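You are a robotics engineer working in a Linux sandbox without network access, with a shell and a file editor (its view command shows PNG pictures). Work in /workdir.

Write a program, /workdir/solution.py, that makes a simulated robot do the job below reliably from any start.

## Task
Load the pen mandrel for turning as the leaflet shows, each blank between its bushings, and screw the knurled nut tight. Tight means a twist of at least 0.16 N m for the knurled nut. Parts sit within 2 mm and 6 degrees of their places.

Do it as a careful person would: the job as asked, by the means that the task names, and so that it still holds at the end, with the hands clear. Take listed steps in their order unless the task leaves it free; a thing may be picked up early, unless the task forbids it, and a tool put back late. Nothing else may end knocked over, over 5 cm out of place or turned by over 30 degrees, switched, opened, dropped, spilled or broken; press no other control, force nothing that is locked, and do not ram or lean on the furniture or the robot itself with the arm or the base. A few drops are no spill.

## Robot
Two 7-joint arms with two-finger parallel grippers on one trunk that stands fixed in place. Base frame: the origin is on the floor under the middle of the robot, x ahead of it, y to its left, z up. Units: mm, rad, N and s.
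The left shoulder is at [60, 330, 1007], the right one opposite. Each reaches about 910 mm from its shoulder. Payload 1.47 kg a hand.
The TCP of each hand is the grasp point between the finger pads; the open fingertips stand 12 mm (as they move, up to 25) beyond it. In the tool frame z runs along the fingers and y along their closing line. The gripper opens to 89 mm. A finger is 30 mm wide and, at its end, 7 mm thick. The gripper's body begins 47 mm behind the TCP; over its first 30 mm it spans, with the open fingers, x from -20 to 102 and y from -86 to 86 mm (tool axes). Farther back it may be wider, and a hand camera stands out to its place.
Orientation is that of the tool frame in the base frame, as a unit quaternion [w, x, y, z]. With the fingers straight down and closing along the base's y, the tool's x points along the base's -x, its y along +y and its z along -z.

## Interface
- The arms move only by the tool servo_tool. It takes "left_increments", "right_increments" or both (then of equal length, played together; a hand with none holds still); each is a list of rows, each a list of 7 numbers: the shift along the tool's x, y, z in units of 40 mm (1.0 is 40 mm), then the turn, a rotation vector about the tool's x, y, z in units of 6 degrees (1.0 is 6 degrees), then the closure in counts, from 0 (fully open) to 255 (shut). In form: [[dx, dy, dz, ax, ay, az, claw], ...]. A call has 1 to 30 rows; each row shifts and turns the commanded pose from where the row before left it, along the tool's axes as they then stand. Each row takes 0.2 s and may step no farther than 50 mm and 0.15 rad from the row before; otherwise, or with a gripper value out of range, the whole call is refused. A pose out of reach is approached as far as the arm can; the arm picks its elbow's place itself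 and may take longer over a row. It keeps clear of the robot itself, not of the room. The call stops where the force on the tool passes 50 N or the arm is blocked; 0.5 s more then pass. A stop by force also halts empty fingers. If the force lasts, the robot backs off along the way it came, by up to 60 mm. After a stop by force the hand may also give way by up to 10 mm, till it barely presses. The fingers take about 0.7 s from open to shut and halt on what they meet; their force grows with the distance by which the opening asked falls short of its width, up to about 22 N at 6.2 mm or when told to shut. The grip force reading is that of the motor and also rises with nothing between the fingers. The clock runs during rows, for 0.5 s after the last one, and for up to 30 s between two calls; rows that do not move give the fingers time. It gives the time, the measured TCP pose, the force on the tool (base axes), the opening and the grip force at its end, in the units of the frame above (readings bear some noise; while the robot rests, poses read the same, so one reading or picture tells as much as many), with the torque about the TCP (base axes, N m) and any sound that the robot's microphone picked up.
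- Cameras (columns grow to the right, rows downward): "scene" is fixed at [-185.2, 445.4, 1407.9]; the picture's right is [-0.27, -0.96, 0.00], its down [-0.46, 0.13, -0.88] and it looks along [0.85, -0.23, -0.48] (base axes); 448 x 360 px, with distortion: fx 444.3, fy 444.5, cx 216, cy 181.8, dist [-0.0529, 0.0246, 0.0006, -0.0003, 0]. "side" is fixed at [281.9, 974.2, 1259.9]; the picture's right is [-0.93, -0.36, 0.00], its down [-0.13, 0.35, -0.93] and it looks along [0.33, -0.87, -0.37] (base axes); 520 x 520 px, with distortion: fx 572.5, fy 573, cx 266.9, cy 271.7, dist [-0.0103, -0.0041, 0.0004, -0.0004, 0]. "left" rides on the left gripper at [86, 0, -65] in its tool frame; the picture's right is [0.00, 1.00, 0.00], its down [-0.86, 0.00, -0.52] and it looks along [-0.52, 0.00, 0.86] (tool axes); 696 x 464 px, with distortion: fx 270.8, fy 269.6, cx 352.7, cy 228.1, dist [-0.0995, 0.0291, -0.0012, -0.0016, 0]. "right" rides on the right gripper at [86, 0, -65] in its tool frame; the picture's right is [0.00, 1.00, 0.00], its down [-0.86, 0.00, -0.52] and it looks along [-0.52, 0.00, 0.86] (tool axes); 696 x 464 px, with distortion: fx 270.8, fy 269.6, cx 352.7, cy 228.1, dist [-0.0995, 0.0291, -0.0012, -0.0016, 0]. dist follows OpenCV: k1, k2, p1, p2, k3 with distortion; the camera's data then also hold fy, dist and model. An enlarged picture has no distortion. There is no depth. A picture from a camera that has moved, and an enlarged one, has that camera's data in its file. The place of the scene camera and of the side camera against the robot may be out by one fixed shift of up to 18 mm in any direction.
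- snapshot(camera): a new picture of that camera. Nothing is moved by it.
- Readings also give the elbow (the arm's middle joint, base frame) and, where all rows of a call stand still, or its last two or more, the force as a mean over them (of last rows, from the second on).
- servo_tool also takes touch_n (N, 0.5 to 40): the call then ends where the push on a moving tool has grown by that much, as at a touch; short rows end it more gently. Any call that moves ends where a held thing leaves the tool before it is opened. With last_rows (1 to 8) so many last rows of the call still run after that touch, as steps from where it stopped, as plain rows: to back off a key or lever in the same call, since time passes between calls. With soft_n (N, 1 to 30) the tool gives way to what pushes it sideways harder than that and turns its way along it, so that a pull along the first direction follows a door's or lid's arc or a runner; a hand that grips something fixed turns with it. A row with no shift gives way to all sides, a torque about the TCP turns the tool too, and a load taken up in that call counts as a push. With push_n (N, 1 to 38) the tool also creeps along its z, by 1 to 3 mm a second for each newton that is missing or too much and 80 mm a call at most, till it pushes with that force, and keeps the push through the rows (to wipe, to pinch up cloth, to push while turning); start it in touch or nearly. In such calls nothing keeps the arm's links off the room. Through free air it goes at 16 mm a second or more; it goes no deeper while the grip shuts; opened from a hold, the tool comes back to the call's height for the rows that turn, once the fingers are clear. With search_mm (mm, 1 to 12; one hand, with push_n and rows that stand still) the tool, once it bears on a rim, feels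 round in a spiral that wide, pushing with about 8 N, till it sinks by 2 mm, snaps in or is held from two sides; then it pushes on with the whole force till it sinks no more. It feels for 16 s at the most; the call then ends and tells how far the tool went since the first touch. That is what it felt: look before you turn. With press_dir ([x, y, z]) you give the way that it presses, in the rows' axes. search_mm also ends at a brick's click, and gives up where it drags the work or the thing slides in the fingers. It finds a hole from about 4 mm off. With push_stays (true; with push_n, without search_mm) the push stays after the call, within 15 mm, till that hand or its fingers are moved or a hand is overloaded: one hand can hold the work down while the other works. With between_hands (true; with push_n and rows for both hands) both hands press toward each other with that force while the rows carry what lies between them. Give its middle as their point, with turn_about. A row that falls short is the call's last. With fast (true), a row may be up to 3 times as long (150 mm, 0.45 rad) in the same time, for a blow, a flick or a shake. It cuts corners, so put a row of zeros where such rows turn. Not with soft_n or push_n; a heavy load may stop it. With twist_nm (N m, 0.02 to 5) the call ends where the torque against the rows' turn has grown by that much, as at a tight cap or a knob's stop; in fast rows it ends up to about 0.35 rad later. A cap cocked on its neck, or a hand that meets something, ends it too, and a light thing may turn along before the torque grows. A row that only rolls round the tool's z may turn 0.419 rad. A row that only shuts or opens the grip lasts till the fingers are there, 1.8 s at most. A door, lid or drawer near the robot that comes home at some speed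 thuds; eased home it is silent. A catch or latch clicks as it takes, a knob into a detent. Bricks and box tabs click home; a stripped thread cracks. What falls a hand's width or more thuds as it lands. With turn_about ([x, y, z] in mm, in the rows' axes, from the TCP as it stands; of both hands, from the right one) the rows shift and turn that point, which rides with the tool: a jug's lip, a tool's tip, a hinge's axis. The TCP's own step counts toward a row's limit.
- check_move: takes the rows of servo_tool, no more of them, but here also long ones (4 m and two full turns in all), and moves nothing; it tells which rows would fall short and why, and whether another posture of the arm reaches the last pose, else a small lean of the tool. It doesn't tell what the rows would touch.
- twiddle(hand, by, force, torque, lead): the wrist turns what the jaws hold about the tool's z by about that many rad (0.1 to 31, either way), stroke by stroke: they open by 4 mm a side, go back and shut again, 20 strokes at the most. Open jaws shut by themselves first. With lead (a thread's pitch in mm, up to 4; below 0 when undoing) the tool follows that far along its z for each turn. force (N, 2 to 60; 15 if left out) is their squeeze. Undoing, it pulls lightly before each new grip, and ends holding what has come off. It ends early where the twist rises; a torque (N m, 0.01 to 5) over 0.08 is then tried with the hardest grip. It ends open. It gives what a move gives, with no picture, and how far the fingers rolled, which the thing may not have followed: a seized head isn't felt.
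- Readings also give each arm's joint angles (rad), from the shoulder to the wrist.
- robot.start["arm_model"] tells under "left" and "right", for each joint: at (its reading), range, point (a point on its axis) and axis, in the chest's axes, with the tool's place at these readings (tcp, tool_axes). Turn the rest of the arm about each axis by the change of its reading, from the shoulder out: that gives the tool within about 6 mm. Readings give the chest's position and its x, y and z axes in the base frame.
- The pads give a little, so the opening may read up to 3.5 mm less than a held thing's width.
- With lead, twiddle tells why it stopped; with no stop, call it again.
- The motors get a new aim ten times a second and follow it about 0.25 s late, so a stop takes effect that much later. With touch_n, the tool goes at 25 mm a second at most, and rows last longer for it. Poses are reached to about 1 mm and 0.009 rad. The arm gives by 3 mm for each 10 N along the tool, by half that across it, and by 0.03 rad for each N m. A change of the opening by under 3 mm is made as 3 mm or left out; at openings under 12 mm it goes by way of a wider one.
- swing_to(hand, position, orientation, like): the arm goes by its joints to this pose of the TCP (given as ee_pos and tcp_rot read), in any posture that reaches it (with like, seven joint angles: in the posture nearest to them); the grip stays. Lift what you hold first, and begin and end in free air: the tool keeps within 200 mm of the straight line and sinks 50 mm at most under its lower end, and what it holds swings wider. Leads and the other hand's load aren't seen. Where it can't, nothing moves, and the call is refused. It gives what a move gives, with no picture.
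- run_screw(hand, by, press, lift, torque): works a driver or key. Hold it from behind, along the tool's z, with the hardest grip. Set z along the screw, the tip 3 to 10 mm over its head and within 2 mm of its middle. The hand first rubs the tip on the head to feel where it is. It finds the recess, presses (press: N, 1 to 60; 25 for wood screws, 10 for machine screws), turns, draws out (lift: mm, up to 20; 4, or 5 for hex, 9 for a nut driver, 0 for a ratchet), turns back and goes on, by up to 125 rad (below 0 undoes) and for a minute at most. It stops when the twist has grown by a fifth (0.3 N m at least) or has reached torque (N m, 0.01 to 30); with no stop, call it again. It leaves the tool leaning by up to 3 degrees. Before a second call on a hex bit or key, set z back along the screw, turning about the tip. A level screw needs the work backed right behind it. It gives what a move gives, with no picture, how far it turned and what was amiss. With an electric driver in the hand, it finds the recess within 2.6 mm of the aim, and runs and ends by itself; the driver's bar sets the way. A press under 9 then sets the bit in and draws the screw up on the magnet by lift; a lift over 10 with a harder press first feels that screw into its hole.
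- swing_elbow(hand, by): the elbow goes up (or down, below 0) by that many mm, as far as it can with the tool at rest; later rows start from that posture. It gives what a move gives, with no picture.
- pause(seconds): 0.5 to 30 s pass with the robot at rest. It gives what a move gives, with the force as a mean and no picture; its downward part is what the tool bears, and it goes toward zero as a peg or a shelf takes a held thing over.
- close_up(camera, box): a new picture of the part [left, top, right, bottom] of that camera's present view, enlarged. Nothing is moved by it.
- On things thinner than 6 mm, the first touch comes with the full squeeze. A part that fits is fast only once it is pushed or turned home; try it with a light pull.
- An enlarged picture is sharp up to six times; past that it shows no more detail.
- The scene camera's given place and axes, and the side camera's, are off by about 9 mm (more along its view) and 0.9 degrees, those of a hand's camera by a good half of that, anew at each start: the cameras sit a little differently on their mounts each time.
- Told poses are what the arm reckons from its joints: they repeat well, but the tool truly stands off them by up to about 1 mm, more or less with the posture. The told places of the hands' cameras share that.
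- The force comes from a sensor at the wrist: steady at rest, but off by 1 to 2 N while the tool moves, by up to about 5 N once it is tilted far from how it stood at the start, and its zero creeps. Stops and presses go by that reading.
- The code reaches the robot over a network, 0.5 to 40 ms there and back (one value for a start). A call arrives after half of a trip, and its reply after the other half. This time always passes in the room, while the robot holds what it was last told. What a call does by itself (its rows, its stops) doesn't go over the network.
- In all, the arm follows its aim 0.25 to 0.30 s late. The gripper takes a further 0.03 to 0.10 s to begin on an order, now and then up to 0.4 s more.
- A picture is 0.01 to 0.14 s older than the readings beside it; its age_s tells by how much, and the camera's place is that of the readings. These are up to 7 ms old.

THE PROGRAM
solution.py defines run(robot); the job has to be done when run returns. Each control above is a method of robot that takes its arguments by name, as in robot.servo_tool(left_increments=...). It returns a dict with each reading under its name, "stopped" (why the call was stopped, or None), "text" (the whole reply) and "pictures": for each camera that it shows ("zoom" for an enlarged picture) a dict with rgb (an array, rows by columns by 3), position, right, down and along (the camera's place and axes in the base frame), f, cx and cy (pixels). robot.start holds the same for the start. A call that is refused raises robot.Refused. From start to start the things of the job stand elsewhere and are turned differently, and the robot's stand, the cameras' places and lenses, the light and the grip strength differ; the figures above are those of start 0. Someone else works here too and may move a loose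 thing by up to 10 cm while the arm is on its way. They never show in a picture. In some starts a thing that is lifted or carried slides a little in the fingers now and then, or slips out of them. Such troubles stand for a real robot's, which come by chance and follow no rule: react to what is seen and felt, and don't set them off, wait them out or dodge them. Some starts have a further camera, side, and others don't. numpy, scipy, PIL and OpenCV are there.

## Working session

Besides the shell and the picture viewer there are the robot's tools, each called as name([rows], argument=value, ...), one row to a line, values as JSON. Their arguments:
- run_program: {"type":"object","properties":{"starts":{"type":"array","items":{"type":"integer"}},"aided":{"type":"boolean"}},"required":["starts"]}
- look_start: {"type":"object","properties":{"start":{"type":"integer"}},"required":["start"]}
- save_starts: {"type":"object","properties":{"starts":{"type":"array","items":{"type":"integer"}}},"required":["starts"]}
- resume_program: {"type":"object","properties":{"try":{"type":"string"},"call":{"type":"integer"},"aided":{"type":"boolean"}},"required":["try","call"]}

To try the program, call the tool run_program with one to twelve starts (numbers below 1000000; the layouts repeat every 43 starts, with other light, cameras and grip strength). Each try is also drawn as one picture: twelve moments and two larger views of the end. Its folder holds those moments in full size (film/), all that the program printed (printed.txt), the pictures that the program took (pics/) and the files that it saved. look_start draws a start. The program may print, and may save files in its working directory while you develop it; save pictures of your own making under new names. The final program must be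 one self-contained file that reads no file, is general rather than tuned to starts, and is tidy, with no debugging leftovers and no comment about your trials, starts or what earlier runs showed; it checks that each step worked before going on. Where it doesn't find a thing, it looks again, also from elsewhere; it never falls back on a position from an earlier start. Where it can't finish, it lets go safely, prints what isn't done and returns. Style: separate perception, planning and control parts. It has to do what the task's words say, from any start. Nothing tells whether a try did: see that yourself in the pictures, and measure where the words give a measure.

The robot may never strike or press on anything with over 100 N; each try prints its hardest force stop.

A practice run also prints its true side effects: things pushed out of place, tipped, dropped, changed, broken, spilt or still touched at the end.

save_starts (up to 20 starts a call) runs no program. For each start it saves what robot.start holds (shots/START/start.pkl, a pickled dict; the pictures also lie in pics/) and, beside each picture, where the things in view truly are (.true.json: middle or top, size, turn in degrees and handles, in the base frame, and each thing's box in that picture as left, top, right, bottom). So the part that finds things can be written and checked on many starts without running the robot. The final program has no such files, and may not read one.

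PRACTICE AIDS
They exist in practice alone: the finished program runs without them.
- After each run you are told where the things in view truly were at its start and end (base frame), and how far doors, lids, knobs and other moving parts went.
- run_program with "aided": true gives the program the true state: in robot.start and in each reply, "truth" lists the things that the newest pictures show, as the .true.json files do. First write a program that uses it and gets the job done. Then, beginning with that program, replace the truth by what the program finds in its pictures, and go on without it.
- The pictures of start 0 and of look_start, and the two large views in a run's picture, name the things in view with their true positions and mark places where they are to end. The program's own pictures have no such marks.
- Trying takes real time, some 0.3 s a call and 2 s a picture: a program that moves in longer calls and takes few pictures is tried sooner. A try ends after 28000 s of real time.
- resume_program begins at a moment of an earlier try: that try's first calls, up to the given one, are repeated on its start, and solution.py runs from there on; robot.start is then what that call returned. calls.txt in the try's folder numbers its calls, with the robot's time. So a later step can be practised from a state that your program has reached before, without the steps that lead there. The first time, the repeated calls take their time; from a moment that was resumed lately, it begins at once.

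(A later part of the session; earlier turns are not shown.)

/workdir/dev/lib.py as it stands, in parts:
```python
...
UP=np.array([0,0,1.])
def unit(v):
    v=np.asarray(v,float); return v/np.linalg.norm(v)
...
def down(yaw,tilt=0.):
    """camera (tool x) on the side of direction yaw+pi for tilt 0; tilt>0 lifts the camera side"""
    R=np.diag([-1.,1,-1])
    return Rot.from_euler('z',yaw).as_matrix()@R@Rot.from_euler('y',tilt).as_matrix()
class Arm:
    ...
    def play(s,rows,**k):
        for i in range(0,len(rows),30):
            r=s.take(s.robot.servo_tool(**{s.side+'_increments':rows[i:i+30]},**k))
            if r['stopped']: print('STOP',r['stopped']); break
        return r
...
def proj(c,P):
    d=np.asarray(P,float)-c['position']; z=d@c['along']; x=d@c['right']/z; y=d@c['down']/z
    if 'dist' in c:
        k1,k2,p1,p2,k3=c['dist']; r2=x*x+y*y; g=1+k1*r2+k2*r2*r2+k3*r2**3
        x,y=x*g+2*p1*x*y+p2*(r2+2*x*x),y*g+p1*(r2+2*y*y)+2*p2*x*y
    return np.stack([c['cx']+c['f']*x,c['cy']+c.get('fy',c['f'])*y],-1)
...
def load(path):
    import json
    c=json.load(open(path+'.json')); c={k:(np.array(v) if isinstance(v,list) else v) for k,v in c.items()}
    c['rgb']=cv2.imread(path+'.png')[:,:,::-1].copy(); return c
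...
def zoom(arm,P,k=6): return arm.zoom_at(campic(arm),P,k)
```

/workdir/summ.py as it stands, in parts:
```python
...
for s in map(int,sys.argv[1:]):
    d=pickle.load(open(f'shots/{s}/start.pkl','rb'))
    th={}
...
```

View /workdir/v/a.png

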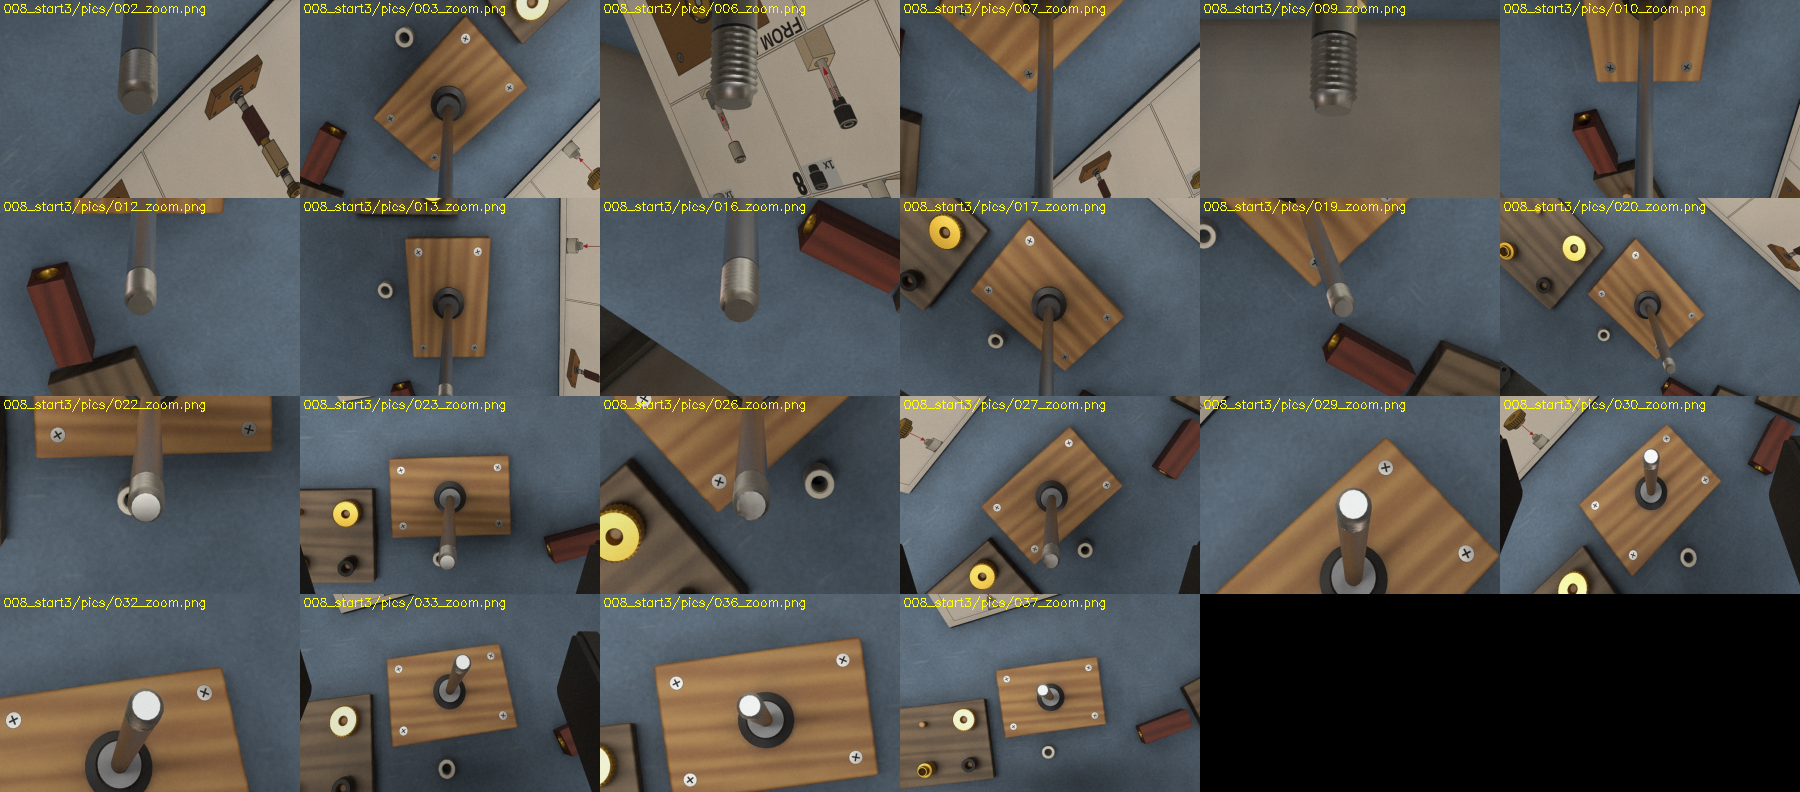

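View /workdir/v/b.png

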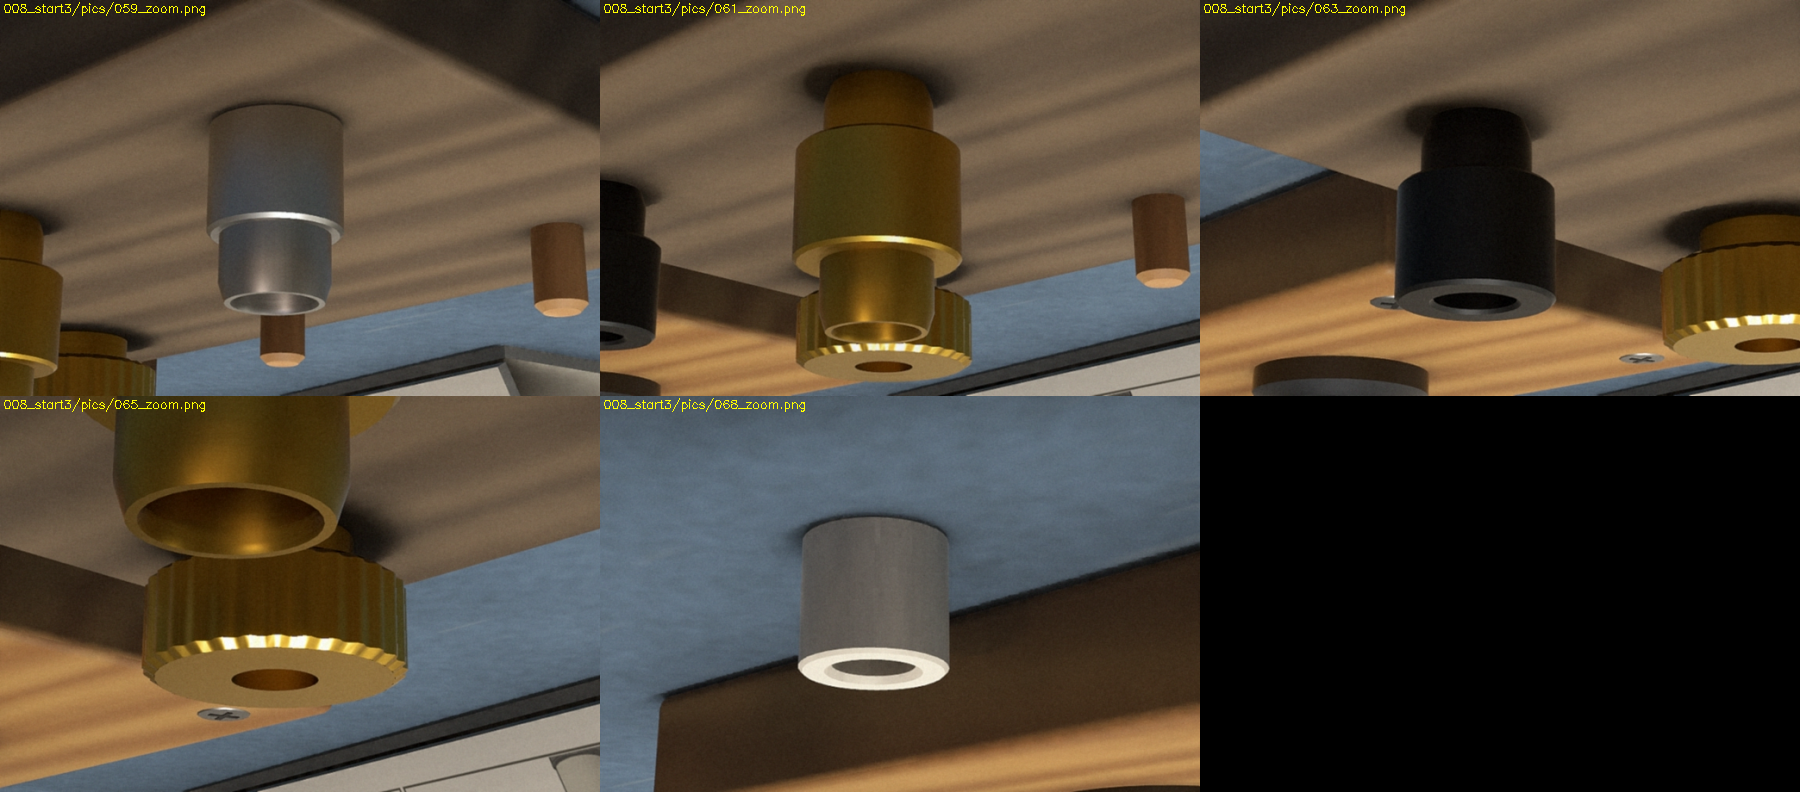

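```bash
cd /workdir; cat > dev/cal_geo.py <<'E'
import sys; sys.path.insert(0,'dev')
from lib import *
from scipy.optimize import least_squares
from scipy.ndimage import map_coordinates
data=pickle.load(open('runs/008_start3/cal3.pkl','rb'))
def cam(c,h):
    R=np.stack([c['right'],c['down'],c['along']],1); R2=R@Rot.from_rotvec(h[3:6]).as_matrix()
    d=dict(c); d['position']=c['position']+R@h[:3]; d['right'],d['down'],d['along']=R2.T; return d
def orange(c):
    f=c['rgb'].astype(np.float32)+8; return (f[...,0]-f[...,2])/(f[...,0]+f[...,2])
def circ(C,r,n=48):
    a=np.arange(n)*2*np.pi/n; return C+r*np.stack([np.cos(a),np.sin(a),0*a],1)
def find_circle(c,img,C,r,w,sign):
    # search
    best=None
    s=np.arange(-w,w+.01,0.25)
    X,Y=np.meshgrid(s,s); off=np.stack([X.ravel(),Y.ravel(),0*X.ravel()],1)
    def samp(rr):
        uv=proj(c,circ(C,rr,24)[None]+off[:,None]); return map_coordinates(img,[uv[...,1],uv[...,0]],order=1,cval=np.nan)
    d=(samp(r*1.12)-samp(r*0.88))
    sc=np.nan_to_num(np.percentile(d,30,axis=1) if sign else np.percentile(abs(d),40,axis=1),nan=-9); k=sc.argmax(); C=C+off[k]
    for it in range(3):
        t=np.linspace(0.8,1.2,41)*r
        uv=proj(c,np.stack([circ(C,x) for x in t],1)); v=map_coordinates(img,[uv[...,1],uv[...,0]],order=1,mode='nearest')
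        g=np.gradient(cv2.GaussianBlur(v,(9,1),1.5),axis=1); g=g if sign else abs(g)
        rr=t[g.argmax(1)]; a=np.arange(48)*2*np.pi/48
        res=least_squares(lambda x:x[0]*np.cos(a)+x[1]*np.sin(a)+x[2]-rr,[0,0,r],loss='cauchy',f_scale=0.05)
        C=C+[res.x[0],res.x[1],0]; r=res.x[2]
    return C,r,sc[k],np.median(abs(res.fun))
def pts(g):
    x,y,z,yaw,a,b,H=g; R=Rot.from_euler('z',yaw).as_matrix()
    return np.array([[x,y,z]+R@[i*a,j*b,0] for i in(-1,1) for j in(-1,1)]+[[x,y,z+H]])
g=np.array([664,310,748,-0.785,48,28,194.]); h=np.zeros(6)
for rnd,w in enumerate((8,3,1.5)):
    obs=[]
    for i,(r,(ct,cb)) in enumerate(data):
        P=pts(g)
        for j in range(5):
            if j==4 and (i in(1,2) or (rnd==0 and i<8)): continue
            c0=ct if j==4 else cb; c=cam(c0,h)
            img=cv2.GaussianBlur(orange(c),(0,0),1) if j<4 else cv2.GaussianBlur(c['rgb'].mean(2).astype(np.float32)/255,(0,0),1)
            C,rad,sc,rs=find_circle(c,img,P[j],3.6 if j<4 else 2.9,w,j<4)
            ok=sc>(0.08 if j<4 else 0.01) and rs<0.12
            if rnd==2: print(i,j,np.round(C-P[j],2),round(rad,2),round(sc,2),round(rs,3),ok)
            if ok: obs.append((i,j,c0,proj(c,C)))
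    def res(x,free=False):
        P=pts(x[:7]); o=[]
        for i,j,c0,uv in obs:
            c=cam(c0,x[7:13])
            if free: c=cam(c,x[13+6*i:19+6*i])
            o.append((proj(c,P[j])-uv)/c['f']*np.linalg.norm(P[j]-c['position']))
        o=np.concatenate(o)
        if free: o=np.concatenate([o/0.03,(x[13:].reshape(-1,6)/[.4,.4,.4,.001,.001,.001]).ravel()])
        return o
    s=least_squares(res,np.r_[g,h],loss='soft_l1',f_scale=0.5,x_scale='jac'); g,h=s.x[:7],s.x[7:]
    print(np.round(g,3),np.round(h[:3],2),np.round(np.degrees(h[3:]),2),'rms',s.fun.std(),len(obs))
s=least_squares(res,np.r_[g,h,np.zeros(6*len(data))],args=(True,),loss='soft_l1',x_scale='jac'); g,h=s.x[:7],s.x[7:13]
print(np.round(g,3),np.round(h[:3],2),np.round(np.degrees(h[3:]),2),'rms',s.fun[:2*len(obs)].std()*0.03)
print(np.round(s.x[13:].reshape(-1,6)*[1,1,1,57.3,57.3,57.3],2))
np.save('dev/h3.npy',h)
E
python3 dev/cal_geo.py
```

```text
[663.226 308.5   747.027  -0.789  48.058  28.026 194.458] [ 2.08 -1.52 -0.09] [ 0.13 -0.42 -0.15] rms 0.20147161905528796 42
[663.19  308.524 747.472  -0.789  47.971  27.983 193.178] [ 1.99 -1.31  0.05] [ 0.15 -0.41 -0.14] rms 0.1974883541427159 48
0 0 [0.11 0.01 0.  ] 3.93 0.14 0.036 True
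0 1 [0.09 0.07 0.  ] 3.87 0.14 0.049 True
0 2 [0.16 0.09 0.  ] 3.83 0.14 0.048 True
0 3 [0.28 0.09 0.  ] 3.79 0.13 0.068 True
0 4 [-0.02  0.25  0.  ] 3.01 0.04 0.025 True
1 0 [-2.62 -1.57  0.  ] 3.18 -9.0 0.199 False
1 1 [-2.38 -1.03  0.  ] 3.24 -9.0 0.222 False
1 2 [-0.09 -0.02  0.  ] 3.78 0.18 0.038 True
1 3 [-0.18 -0.13  0.  ] 3.77 0.17 0.037 True
2 0 [-1.91 -0.97  0.  ] 3.84 -9.0 0.468 False
2 1 [-1.48 -2.13  0.  ] 3.47 -9.0 0.513 False
2 2 [ 0.2  -0.32  0.  ] 3.78 0.16 0.047 True
2 3 [ 0.11 -0.3   0.  ] 3.8 0.17 0.043 True
3 0 [0.11 0.07 0.  ] 3.93 0.14 0.042 True
3 1 [0.01 0.1  0.  ] 3.92 0.14 0.04 True
3 2 [0.15 0.01 0.  ] 3.8 0.12 0.054 True
3 3 [0.13 0.06 0.  ] 3.83 0.12 0.058 True
3 4 [-0.12  0.17  0.  ] 3.0 0.04 0.033 True
4 0 [-0.04  0.17  0.  ] 3.84 0.14 0.076 True
4 1 [-0.07  0.22  0.  ] 3.91 0.14 0.032 True
4 2 [-0.02  0.1   0.  ] 3.72 0.13 0.051 True
4 3 [-0.02  0.17  0.  ] 3.85 0.14 0.047 True
4 4 [-0.2  -0.07  0.  ] 3.0 0.08 0.029 True
5 0 [0.2  0.09 0.  ] 3.96 0.12 0.051 True
5 1 [0.16 0.12 0.  ] 3.94 0.12 0.04 True
5 2 [-0.52  0.07  0.  ] 3.25 0.05 0.256 False
5 3 [0.19 0.08 0.  ] 3.85 0.12 0.088 True
5 4 [0.13 0.08 0.  ] 3.0 0.08 0.026 True
6 0 [-0.12 -0.01  0.  ] 3.9 0.13 0.052 True
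6 1 [-0.18  0.04  0.  ] 3.93 0.12 0.039 True
6 2 [-0.13  0.1   0.  ] 3.81 0.13 0.076 True
6 3 [-0.16  0.13  0.  ] 3.92 0.12 0.038 True
6 4 [-0.22  0.05  0.  ] 3.01 0.32 0.01 True
7 0 [ 0.29 -0.02  0.  ] 3.97 0.13 0.057 True
7 1 [0.29 0.01 0.  ] 3.96 0.13 0.059 True
7 2 [0.33 0.03 0.  ] 3.87 0.13 0.038 True
7 3 [ 0.32 -0.02  0.  ] 4.0 0.12 0.043 True
7 4 [-0.01 -0.21  0.  ] 3.01 0.14 0.025 True
8 0 [ 0.14 -0.27  0.  ] 3.96 0.13 0.037 True
8 1 [ 0.2  -0.21  0.  ] 3.95 0.13 0.059 True
8 2 [ 0.22 -0.25  0.  ] 3.91 0.13 0.039 True
8 3 [ 0.26 -0.22  0.  ] 3.95 0.12 0.044 True
8 4 [ 0.21 -0.38  0.  ] 3.03 0.56 0.003 True
9 0 [-0.27 -0.1   0.  ] 3.96 0.13 0.04 True
9 1 [-0.4 -0.1  0. ] 3.92 0.13 0.047 True
9 2 [-0.38  0.09  0.  ] 3.9 0.13 0.039 True
9 3 [-0.55  0.15  0.  ] 3.91 0.13 0.034 True
9 4 [-0.14  0.1   0.  ] 3.0 0.57 0.017 True
10 0 [-0.13 -0.04  0.  ] 3.99 0.11 0.064 True
10 1 [-0.16 -0.13  0.  ] 3.92 0.11 0.076 True
10 2 [-0.17  0.14  0.  ] 3.97 0.11 0.046 True
10 3 [-0.36  0.11  0.  ] 3.92 0.12 0.092 True
10 4 [-0.1   0.05  0.  ] 3.02 0.53 0.007 True
[663.19  308.521 747.469  -0.789  47.975  27.983 193.186] [ 1.99 -1.3   0.05] [ 0.15 -0.41 -0.14] rms 0.19606252385976045 48
[662.778 308.531 747.794  -0.788  47.919  27.958 193.386] [ 1.74 -0.87 -0.08] [ 0.2  -0.4  -0.15] rms 0.0208996969371953
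[[-0.12 -0.04  0.1   0.1   0.04  0.03]
 [ 0.29  0.2  -0.47  0.    0.03  0.01]
 [ 0.04 -0.09 -0.39  0.03 -0.02  0.04]
 [-0.06  0.16  0.3   0.09 -0.02 -0.01]
 [ 0.04  0.05  0.47  0.   -0.03 -0.03]
 [-0.11  0.04  0.37 -0.   -0.02 -0.04]
 [ 0.16 -0.09 -0.01 -0.04 -0.02  0.02]
 [-0.15  0.02  0.25 -0.1   0.04 -0.01]
 [-0.25  0.03  0.16 -0.08  0.01 -0.02]
 [ 0.1  -0.27 -0.62  0.03  0.01  0.01]
 [ 0.07 -0.02 -0.62 -0.02 -0.    0.  ]]
```

```bash
cd /workdir; cat > dev/prof.py <<'E'
import sys,glob; sys.path.insert(0,'dev')
from lib import *
h=np.load('dev/h3.npy')
def cam(c,h):
    R=np.stack([c['right'],c['down'],c['along']],1); R2=R@Rot.from_rotvec(h[3:6]).as_matrix()
    d=dict(c); d['position']=c['position']+R@h[:3]; d['right'],d['down'],d['along']=R2.T; return d
def rect(c,P,z0,z1,w=14,s=16):
    v=P-c['position']; v[2]=0; v=unit(v); side=np.cross(v,UP)
    X,Z=np.meshgrid(np.arange(-w,w,1/s),np.arange(z1,z0,-1/s))
    uv=proj(c,P+X[...,None]*side+Z[...,None]*UP).astype(np.float32)
    im=cv2.remap(c['rgb'],uv[...,0],uv[...,1],cv2.INTER_CUBIC)[:,:,::-1].copy()
    im=(255*(im/255)**0.55).astype(np.uint8); o=im.copy()
    for x in range(-w,w,2): cv2.line(o,((x+w)*s,0),((x+w)*s,im.shape[0]),(0,255,0),1); 
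    for z in range(z0,z1,2): cv2.line(o,(0,(z1-z)*s),(im.shape[1],(z1-z)*s),(0,255,0),1)
    im=cv2.addWeighted(im,.75,o,.25,0)
    for x in range(-w,w,2): cv2.putText(im,str(x),((x+w)*s-4,12),0,0.35,(0,0,255))
    for z in range(z0,z1,2): cv2.putText(im,str(z),(0,(z1-z)*s+3),0,0.35,(0,0,255))
    return im
F=sorted(glob.glob('runs/008_start3/pics/*zoom.png'))
ims=[rect(cam(load(f[:-4]),h),np.array(P,float),-4,30) for f,P in zip(F[22:],[[476,409,745],[511,373,745],[546,337,745],[583,373,745],[610,273,730]])]
ims.append(rect(cam(load(F[4][:-4]),h),np.array([662.8,308.5,916]),-4,30))
cv2.imwrite('v/a.png',np.vstack([np.hstack(ims[:3]),np.hstack(ims[3:])]))
E
python3 dev/prof.py
```

```text
(no output)
```

View /workdir/v/a.png

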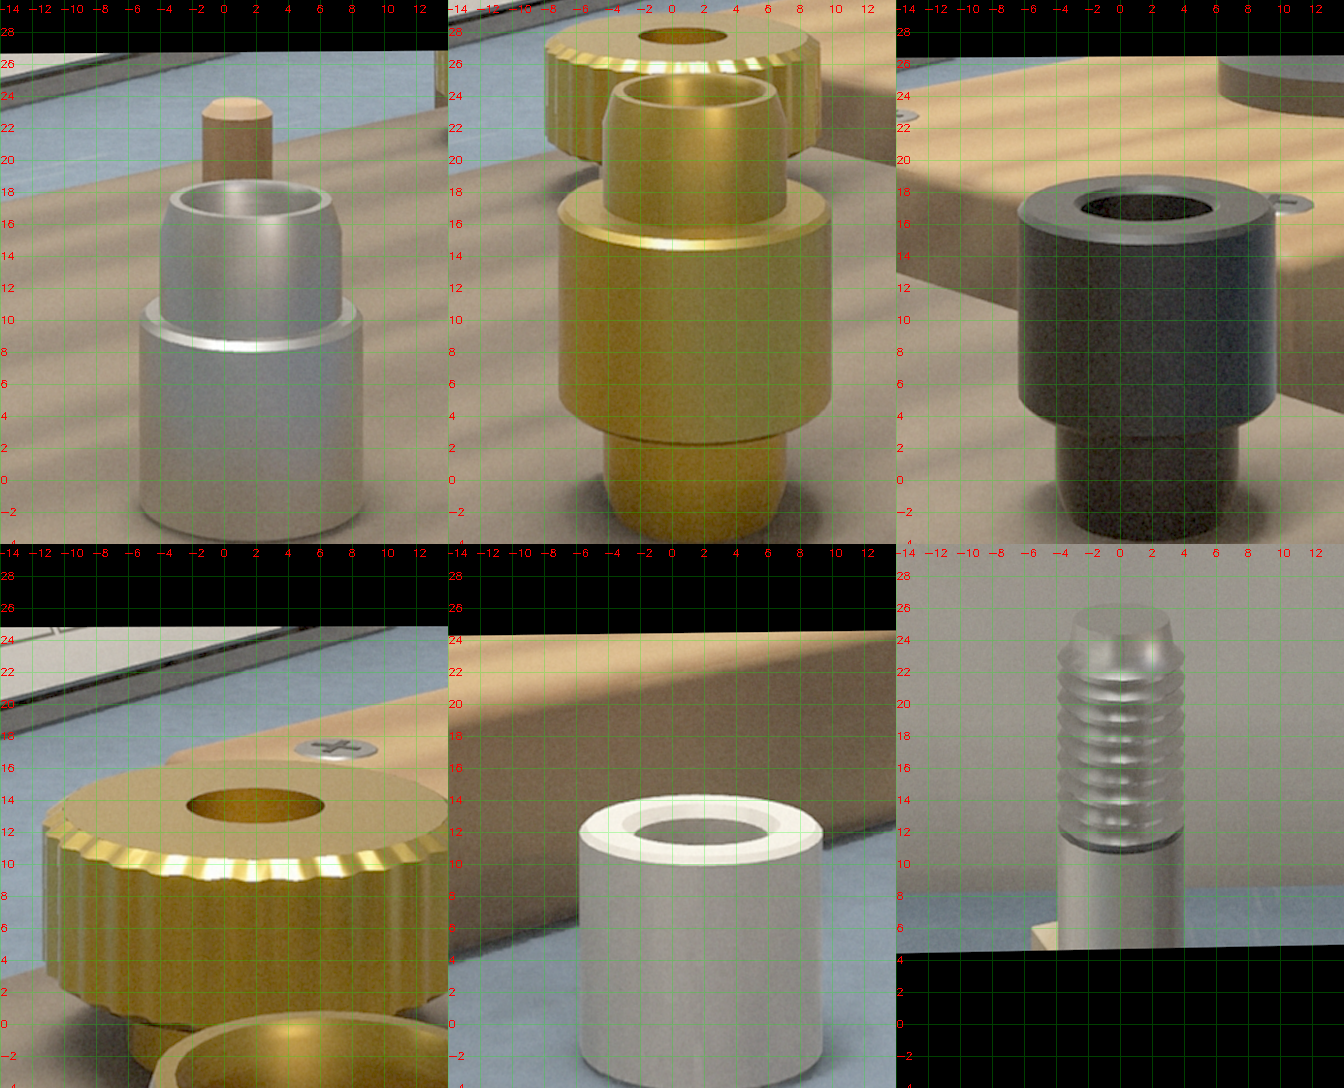

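```bash
cd /workdir; cat > dev/e4.py <<'E'
def run(robot):
    a=Arm(robot,'left')
    rng=np.random.default_rng(0)
    cp,cR=a.p.copy(),a.R.copy()
    def go(p,R,last=0,**k):
        nonlocal cp,cR
        p=np.array(p,float)
        if last:
            rows=a.rows(p+[0,0,last],R,p0=cp,R0=cR)+a.rows(p,R,p0=p+[0,0,last],R0=R)
        else: rows=a.rows(p,R,p0=cp,R0=cR)
        r=a.play(rows,**k); cp,cR=p,R
        e1=a.p-p
        r=a.play([[0]*7]); 
        print(last,'err',np.round(e1,1),np.round(a.p-p,1),np.round(np.degrees(Rot.from_matrix(a.R@R.T).as_rotvec()),2),r['t'],r['left_joint angles'])
    go([600,300,1050],down(-1.5,0.3))
    for last in (0,0,0,2,2,2,4,4,4,8,8,8):
        go(np.array([640,300,1020])+rng.uniform(-30,30,3),down(-2.8+rng.uniform(-.3,.3),0.78),last)
    for i in range(6):
        go(cp+[0,0,-3],cR)
    for i in range(3):
        go(cp+[0,0,-10],cR,touch_n=3)
    print(a.r['text'])
E
cat dev/lib.py dev/e4.py > solution.py
```

```text
(no output)
```

run_program(starts=[3])

```text
start 3: the program ran to its end; ended at 45 s after 44 calls; force stops 0; side effects: none; picture: runs/009_start3/film.png
truly, at the start (base frame, mm): spacer middle [610.0, 273.0, 737.0], turned -10.0 degrees; steel bushing middle [476.0, 409.0, 754.0], turned -46.0 degrees; long pen blank middle [717.0, 183.0, 741.0], turned 101.0 degrees; brass bushing middle [511.0, 373.0, 758.0], turned -46.0 degrees; short pen blank middle [835.0, 130.0, 769.0], turned -24.0 degrees; black bushing middle [546.0, 337.0, 754.0], turned -46.0 degrees; spacer middle [435.0, 343.0, 737.0], turned 11.0 degrees; knurled nut middle [583.0, 373.0, 752.0], turned -46.0 degrees
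truly, at the end (base frame, mm): spacer middle [610.0, 273.0, 737.0], turned -10.0 degrees; steel bushing middle [476.0, 409.0, 754.0], turned -46.0 degrees; long pen blank middle [717.0, 183.0, 741.0], turned 101.0 degrees; brass bushing middle [511.0, 373.0, 758.0], turned -46.0 degrees; short pen blank middle [835.0, 130.0, 769.0], turned -24.0 degrees; black bushing middle [546.0, 337.0, 754.0], turned -46.0 degrees; spacer middle [435.0, 343.0, 737.0], turned 11.0 degrees; knurled nut middle [583.0, 373.0, 752.0], turned -46.0 degrees; bushing board middle [530.0, 391.0, 743.0], turned -46.0 degrees; mandrel leaflet middle [883.0, 411.0, 863.0], turned -36.0 degrees; blank stand middle [807.0, 142.0, 743.0], turned -24.0 degrees
1.485, 1.963, -1.159, 0.955, 1.531]
4 err [-0.3  0.2 -0.3] [-0.3 -0.2 -0.1] [ 0.05 -0.04  0.17] 22.3 [-1.449, 0.398, 1.649, 2.103, -1.293, 0.642, 1.267]
4 err [-0.  -0.2  0.6] [-0.3 -0.1 -0.1] [ 0.06 -0.17  0.14] 24.1 [-1.688, 0.454, 1.855, 2.238, -1.354, 0.614, 1.271]
8 err [ 0.  -0.2  0.4] [-0.2 -0.2  0.4] [-0.11  0.13  0.06] 26.0 [-1.604, 0.443, 1.792, 2.133, -1.262, 0.661, 1.187]
8 err [-0.4 -0.5 -0.1] [-0.4 -0.4  0.1] [ 0.02 -0.07  0.16] 28.0 [-1.457, 0.361, 1.669, 2.131, -1.279, 0.607, 1.281]
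8 err [-0.2 -0.4  0.7] [-0.1 -0.3  0.9] [ 0.01 -0.11 -0.11] 29.9 [-1.506, 0.284, 1.658, 2.173, -1.297, 0.623, 1.445]
0 err [-0.1  0.1  0.2] [-0.2 -0.1  0.2] [ 0.01 -0.11 -0.11] 31.5 [-1.492, 0.279, 1.639, 2.176, -1.304, 0.614, 1.454]
0 err [-0.3 -0.1 -0. ] [-0.3 -0.2  0.2] [ 0.01 -0.11 -0.11] 33.1 [-1.478, 0.276, 1.621, 2.178, -1.311, 0.607, 1.463]
0 err [-0.2 -0.4  0.1] [-0.3 -0.1  0.1] [-0.05 -0.12 -0.25] 34.7 [-1.464, 0.272, 1.602, 2.182, -1.318, 0.6, 1.471]
0 err [-0.1 -0.  -0.1] [ 0.  -0.1  0.1] [-0.05 -0.12 -0.25] 36.2 [-1.447, 0.271, 1.583, 2.183, -1.326, 0.593, 1.482]
0 err [-0.1 -0.2  0.7] [-0.1 -0.1  0.8] [-0.05 -0.12 -0.25] 37.8 [-1.433, 0.269, 1.567, 2.185, -1.332, 0.59, 1.489]
0 err [-0.2 -0.   0.5] [-0.1 -0.   0.6] [-0.05 -0.12 -0.25] 39.4 [-1.415, 0.267, 1.546, 2.187, -1.342, 0.586, 1.499]
0 err [-0.1 -0.4  0.5] [-0.1 -0.2  0.4] [-0.05 -0.12 -0.25] 41.2 [-1.36, 0.272, 1.485, 2.192, -1.379, 0.578, 1.534]
0 err [ 0.  -0.3  0.2] [ 0.  -0.2  0.2] [-0.09 -0.13 -0.15] 43.0 [-1.304, 0.284, 1.428, 2.196, -1.422, 0.578, 1.573]
0 err [ 0.  -0.7  0.3] [ 0.  -0.4  0.3] [-0.09 -0.13 -0.15] 44.7 [-1.255, 0.304, 1.381, 2.199, -1.466, 0.583, 1.611]
t: 44.7
left_ee_pos: [633.5, 323.0, 955.9]
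left_tcp_rot: [-0.077, 0.905, 0.19, 0.373]
left_ft_force: [-0.6, 0.2, 0.6]
left_mean force: [-0.63, 0.23, 0.5]
left_torque: [-0.04, -0.02, -0.04]
left_opening: 88.8
left_finger_force: 0.0
left_joint angles: [-1.255, 0.304, 1.381, 2.199, -1.466, 0.583, 1.611]
left_elbow: [139.1, 406.0, 1283.9]
right_ee_pos: [318.3, -35.3, 1146.8]
right_tcp_rot: [0.0, 0.0, 1.0, 0.0]
right_ft_force: [0.0, -0.2, 0.2]
right_mean force: [0.01, 0.1, 0.31]
right_torque: [0.03, -0.01, -0.01]
right_opening: 88.8
right_finger_force: 0.0
right_joint angles: [0.716, -0.258, 0.112, 1.791, 0.028, 1.607, -2.318]
right_elbow: [38.0, -342.0, 1304.1]
left joints allow a turn about the tool's z of: [4.538, -1.396]
chest position: [0.1, -0.0, 1006.9]
chest axes: [[1.0, 0.0, 0.0], [0.0, 1.0, 0.0], [0.0, 0.0, 1.0]]
```

```bash
cd /workdir; head -9 runs/009_start3/printed.txt; python3 - <<'E'
import json,glob,numpy as np
seen={}
for f in glob.glob('shots/*/pics/*.true.json'):
    s=int(f.split('/')[1])
    for t in json.load(open(f))['things']:
        if t['name'] in('mandrel leaflet','blank stand','kit tray','bushing board'): seen[(t['name'],s)]=t
for k in sorted(seen):
    t=seen[k]; print(k,t['centre'],t['size'],t['yaw'],t['tilt'],t['foot_top_z'])
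E
python3 -c "
import json
print(json.load(open('/workdir/runs/009_start3/pics/000_left.json')))"; ls runs/009_start3/pics
```

```text
0 err [ 0.7 -1.1  0.6] [-0.2 -0.2 -0.2] [ 0.07 -0.11 -0.06] 3.6 [-0.686, 0.518, 1.197, 1.443, -0.737, 1.663, 2.135]
0 err [-0.2 -0.6  0.5] [-0.2 -0.4  0.5] [0.11 0.28 0.07] 7.4 [-1.375, 0.593, 1.581, 2.154, -1.492, 0.583, 1.187]
0 err [-0.2  0.4  0.7] [-0.7 -0.5  0.6] [-0.05  0.    0.05] 9.9 [-1.286, 0.415, 1.55, 2.032, -1.332, 0.836, 1.452]
0 err [ 0.1 -0.3  0.4] [ 0.2 -0.3  0.4] [0.25 0.03 0.23] 12.2 [-1.564, 0.661, 1.752, 2.145, -1.367, 0.644, 0.977]
2 err [ 0.1 -0.  -0.2] [ 0.1  0.2 -0.2] [ 0.13  0.05 -0.31] 14.2 [-1.314, 0.525, 1.614, 2.058, -1.36, 0.689, 1.19]
2 err [-0.4  0.1  0.4] [-0.4  0.1  0.5] [ 0.09 -0.23 -0.1 ] 16.1 [-1.285, 0.48, 1.531, 2.077, -1.428, 0.71, 1.37]
2 err [-0.3 -0.4 -0. ] [ 0.  -0.2 -0.2] [-0.11  0.04 -0.08] 18.1 [-1.522, 0.41, 1.876, 2.173, -1.314, 0.869, 1.503]
4 err [-0.2 -0.   0.1] [-0.2  0.1  0.1] [ 0.2   0.03 -0.14] 20.1 [-1.141, 0.265, 1.485, 1.963, -1.159, 0.955, 1.531]
4 err [-0.3  0.2 -0.3] [-0.3 -0.2 -0.1] [ 0.05 -0.04  0.17] 22.3 [-1.449, 0.398, 1.649, 2.103, -1.293, 0.642, 1.267]
('bushing board', 7) [530.0, 412.0, 743.0] [146.0, 96.0, 26.0] -47.0 0 [730.0, 756.0]
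('bushing board', 8) [519.0, 446.0, 743.0] [146.0, 96.0, 26.0] -57.0 0 [730.0, 756.0]
('bushing board', 14) [541.0, 405.0, 743.0] [146.0, 96.0, 26.0] -56.0 0 [730.0, 756.0]
('bushing board', 23) [513.0, 360.0, 743.0] [146.0, 96.0, 26.0] -24.0 0 [730.0, 756.0]
('bushing board', 24) [531.0, 396.0, 743.0] [146.0, 96.0, 26.0] -41.0 0 [730.0, 756.0]
('bushing board', 28) [607.0, -56.0, 743.0] [146.0, 96.0, 26.0] -55.0 0 [730.0, 756.0]
('bushing board', 31) [505.0, 409.0, 743.0] [146.0, 96.0, 26.0] -46.0 0 [730.0, 756.0]
('bushing board', 43) [505.0, 450.0, 743.0] [146.0, 96.0, 26.0] -45.0 0 [730.0, 756.0]
('bushing board', 86) [505.0, 450.0, 743.0] [146.0, 96.0, 26.0] -45.0 0 [730.0, 756.0]
('bushing board', 87) [605.0, -114.0, 743.0] [146.0, 96.0, 26.0] -77.0 0 [730.0, 756.0]
('kit tray', 14) [363.0, 624.0, 748.0] [210.0, 290.0, 36.0] -45.0 0 [730.0, 766.0]
('kit tray', 15) [363.0, 624.0, 748.0] [210.0, 290.0, 36.0] -45.0 0 [730.0, 766.0]
('kit tray', 31) [363.0, 624.0, 748.0] [210.0, 290.0, 36.0] -45.0 0 [730.0, 766.0]
('kit tray', 39) [363.0, 624.0, 748.0] [210.0, 290.0, 36.0] -45.0 0 [730.0, 766.0]
('kit tray', 43) [363.0, 624.0, 748.0] [210.0, 290.0, 36.0] -45.0 0 [730.0, 766.0]
{'position': [285.8, 365.5, 1250.1], 'right': [0.0013, 1.0, -0.0027], 'down': [0.8554, 0.0003, 0.5179], 'along': [0.5179, -0.003, -0.8554], 'f': 270.8, 'cx': 352.7, 'cy': 228.1, 'fy': 269.6, 'dist': [-0.0995, 0.0291, -0.0012, -0.0016, 0], 'model': 'radial', 'age_s': 0.061}
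000_left.json
000_left.png
000_right.json
000_right.png
000_scene.json
000_scene.png
000_side.json
000_side.png
```

```bash
cd /workdir; cat > dev/t_rough.py <<'E'
import sys; sys.path.insert(0,'dev')
from lib import *
import time
def rectify(c,z,x0,y0,nx,ny,step):
    X,Y=np.meshgrid(x0+step*np.arange(nx),y0+step*np.arange(ny),indexing='ij')
    P=np.stack([X,Y,0*X+z],-1); uv=proj(c,P).astype(np.float32)
    d=P-c['position']; dz=d@c['along']; h,w=c['rgb'].shape[:2]
    ok=(dz>0.5*np.linalg.norm(d,axis=-1))&(uv[...,0]>0)&(uv[...,0]<w-1)&(uv[...,1]>0)&(uv[...,1]<h-1)
    im=cv2.remap(c['rgb'],uv[...,0],uv[...,1],cv2.INTER_LINEAR); im[~ok]=0
    return im,ok
tiles=[]
for s in range(43):
    d=pickle.load(open(f'shots/{s}/start.pkl','rb'))
    row=[]
    for n in ('left','right'):
        im,ok=rectify(d['pictures'][n],748,200,-700,225,375,4.)
        row.append(im[::-1,::-1,::-1])
    t=np.vstack(row).copy(); cv2.putText(t,str(s),(5,15),0,0.5,(0,255,255)); tiles.append(t)
cv2.imwrite('v/a.png',np.vstack([np.hstack(tiles[i:i+5]) for i in (0,5,10)]))
E
python3 dev/t_rough.py
```

```text
(no output)
```

View /workdir/v/a.png

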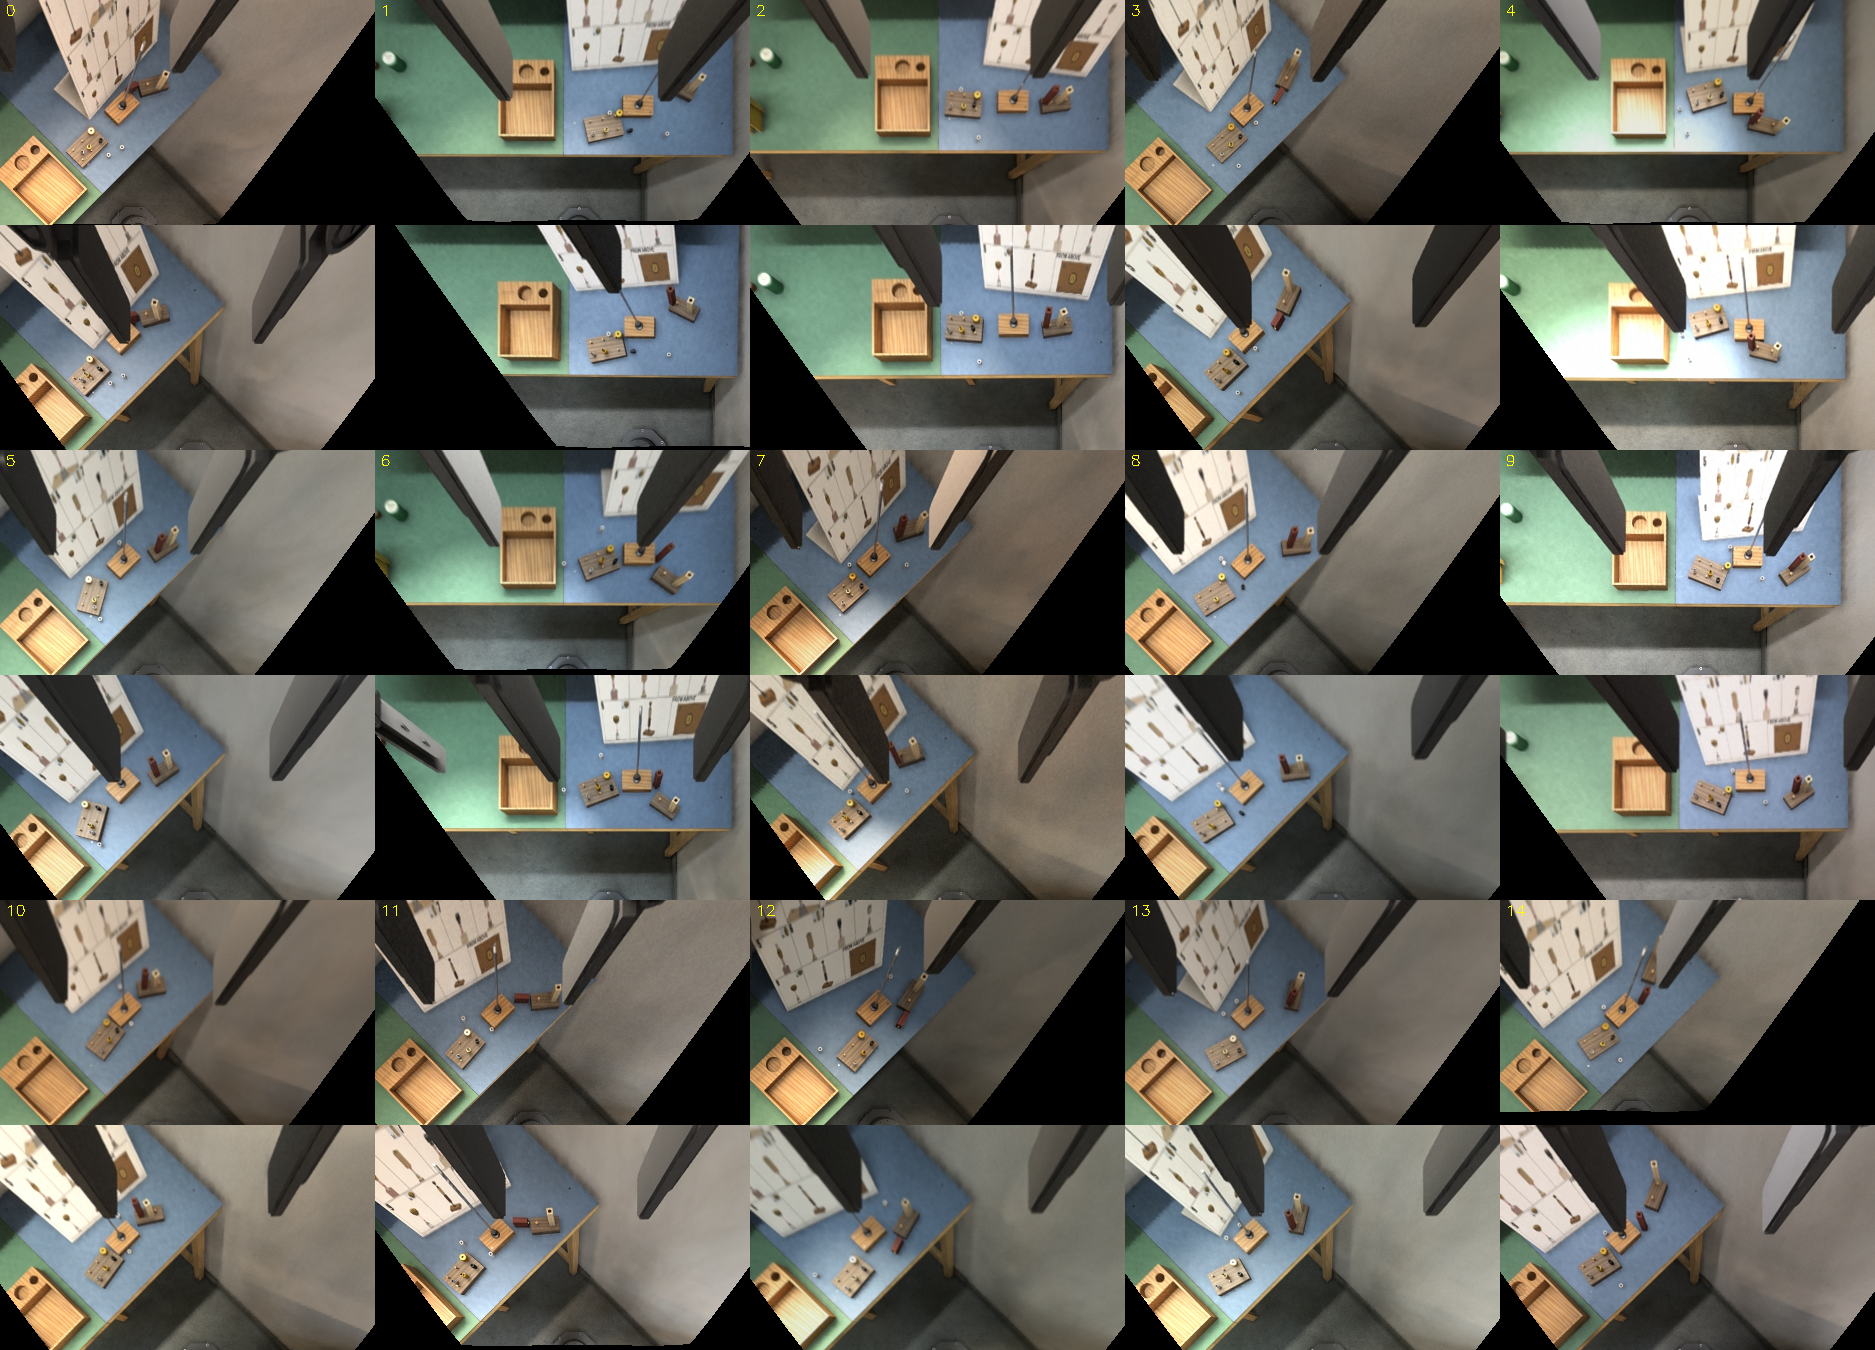

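```bash
cd /workdir; cat > dev/truth.py <<'E'
import json,glob,numpy as np
def truth(s):
    th={}
    for f in glob.glob(f'/workdir/shots/{s%43}/pics/*.true.json'):
        for t in json.load(open(f))['things']: th[(t['name'],tuple(t['centre']))]=t
    return list(th.values())
E
python3 - <<'E'
import sys; sys.path.insert(0,'dev')
from truth import *
import cv2
im=np.full((1000,1600,3),255,np.uint8)
col={'spacer':(128,128,128),'steel bushing':(200,100,0),'brass bushing':(0,200,200),'black bushing':(0,0,0),'knurled nut':(0,140,255),'long pen blank':(0,0,200),'short pen blank':(100,180,100)}
for s in range(43):
    T=truth(s); A=[t for t in T if t['name']=='knurled nut'][0]['centre'][1]>100
    M,y=(np.array([663,310]),-np.pi/4) if A else (np.array([680,-220]),-np.pi/2)
    for t in T:
        if t['name'] not in col: continue
        d=np.array(t['centre'][:2])-M; u=d@[np.cos(y),np.sin(y)]; v=d@[-np.sin(y),np.cos(y)]
        cv2.circle(im,(int(800+2*u),int(500-2*v)),6,col[t['name']],-1 if A else 2)
for k in range(-400,401,100):
    cv2.line(im,(800+2*k,0),(800+2*k,1000),(220,220,220)); cv2.line(im,(0,500+2*k),(1600,500+2*k),(220,220,220)); cv2.putText(im,str(k),(800+2*k,990),0,.5,(0,0,0))
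cv2.rectangle(im,(680,420),(920,580),(0,0,0))
cv2.imwrite('v/a.png',cv2.resize(im,None,fx=.6,fy=.6,interpolation=cv2.INTER_AREA))
E
```

```text
(no output)
```

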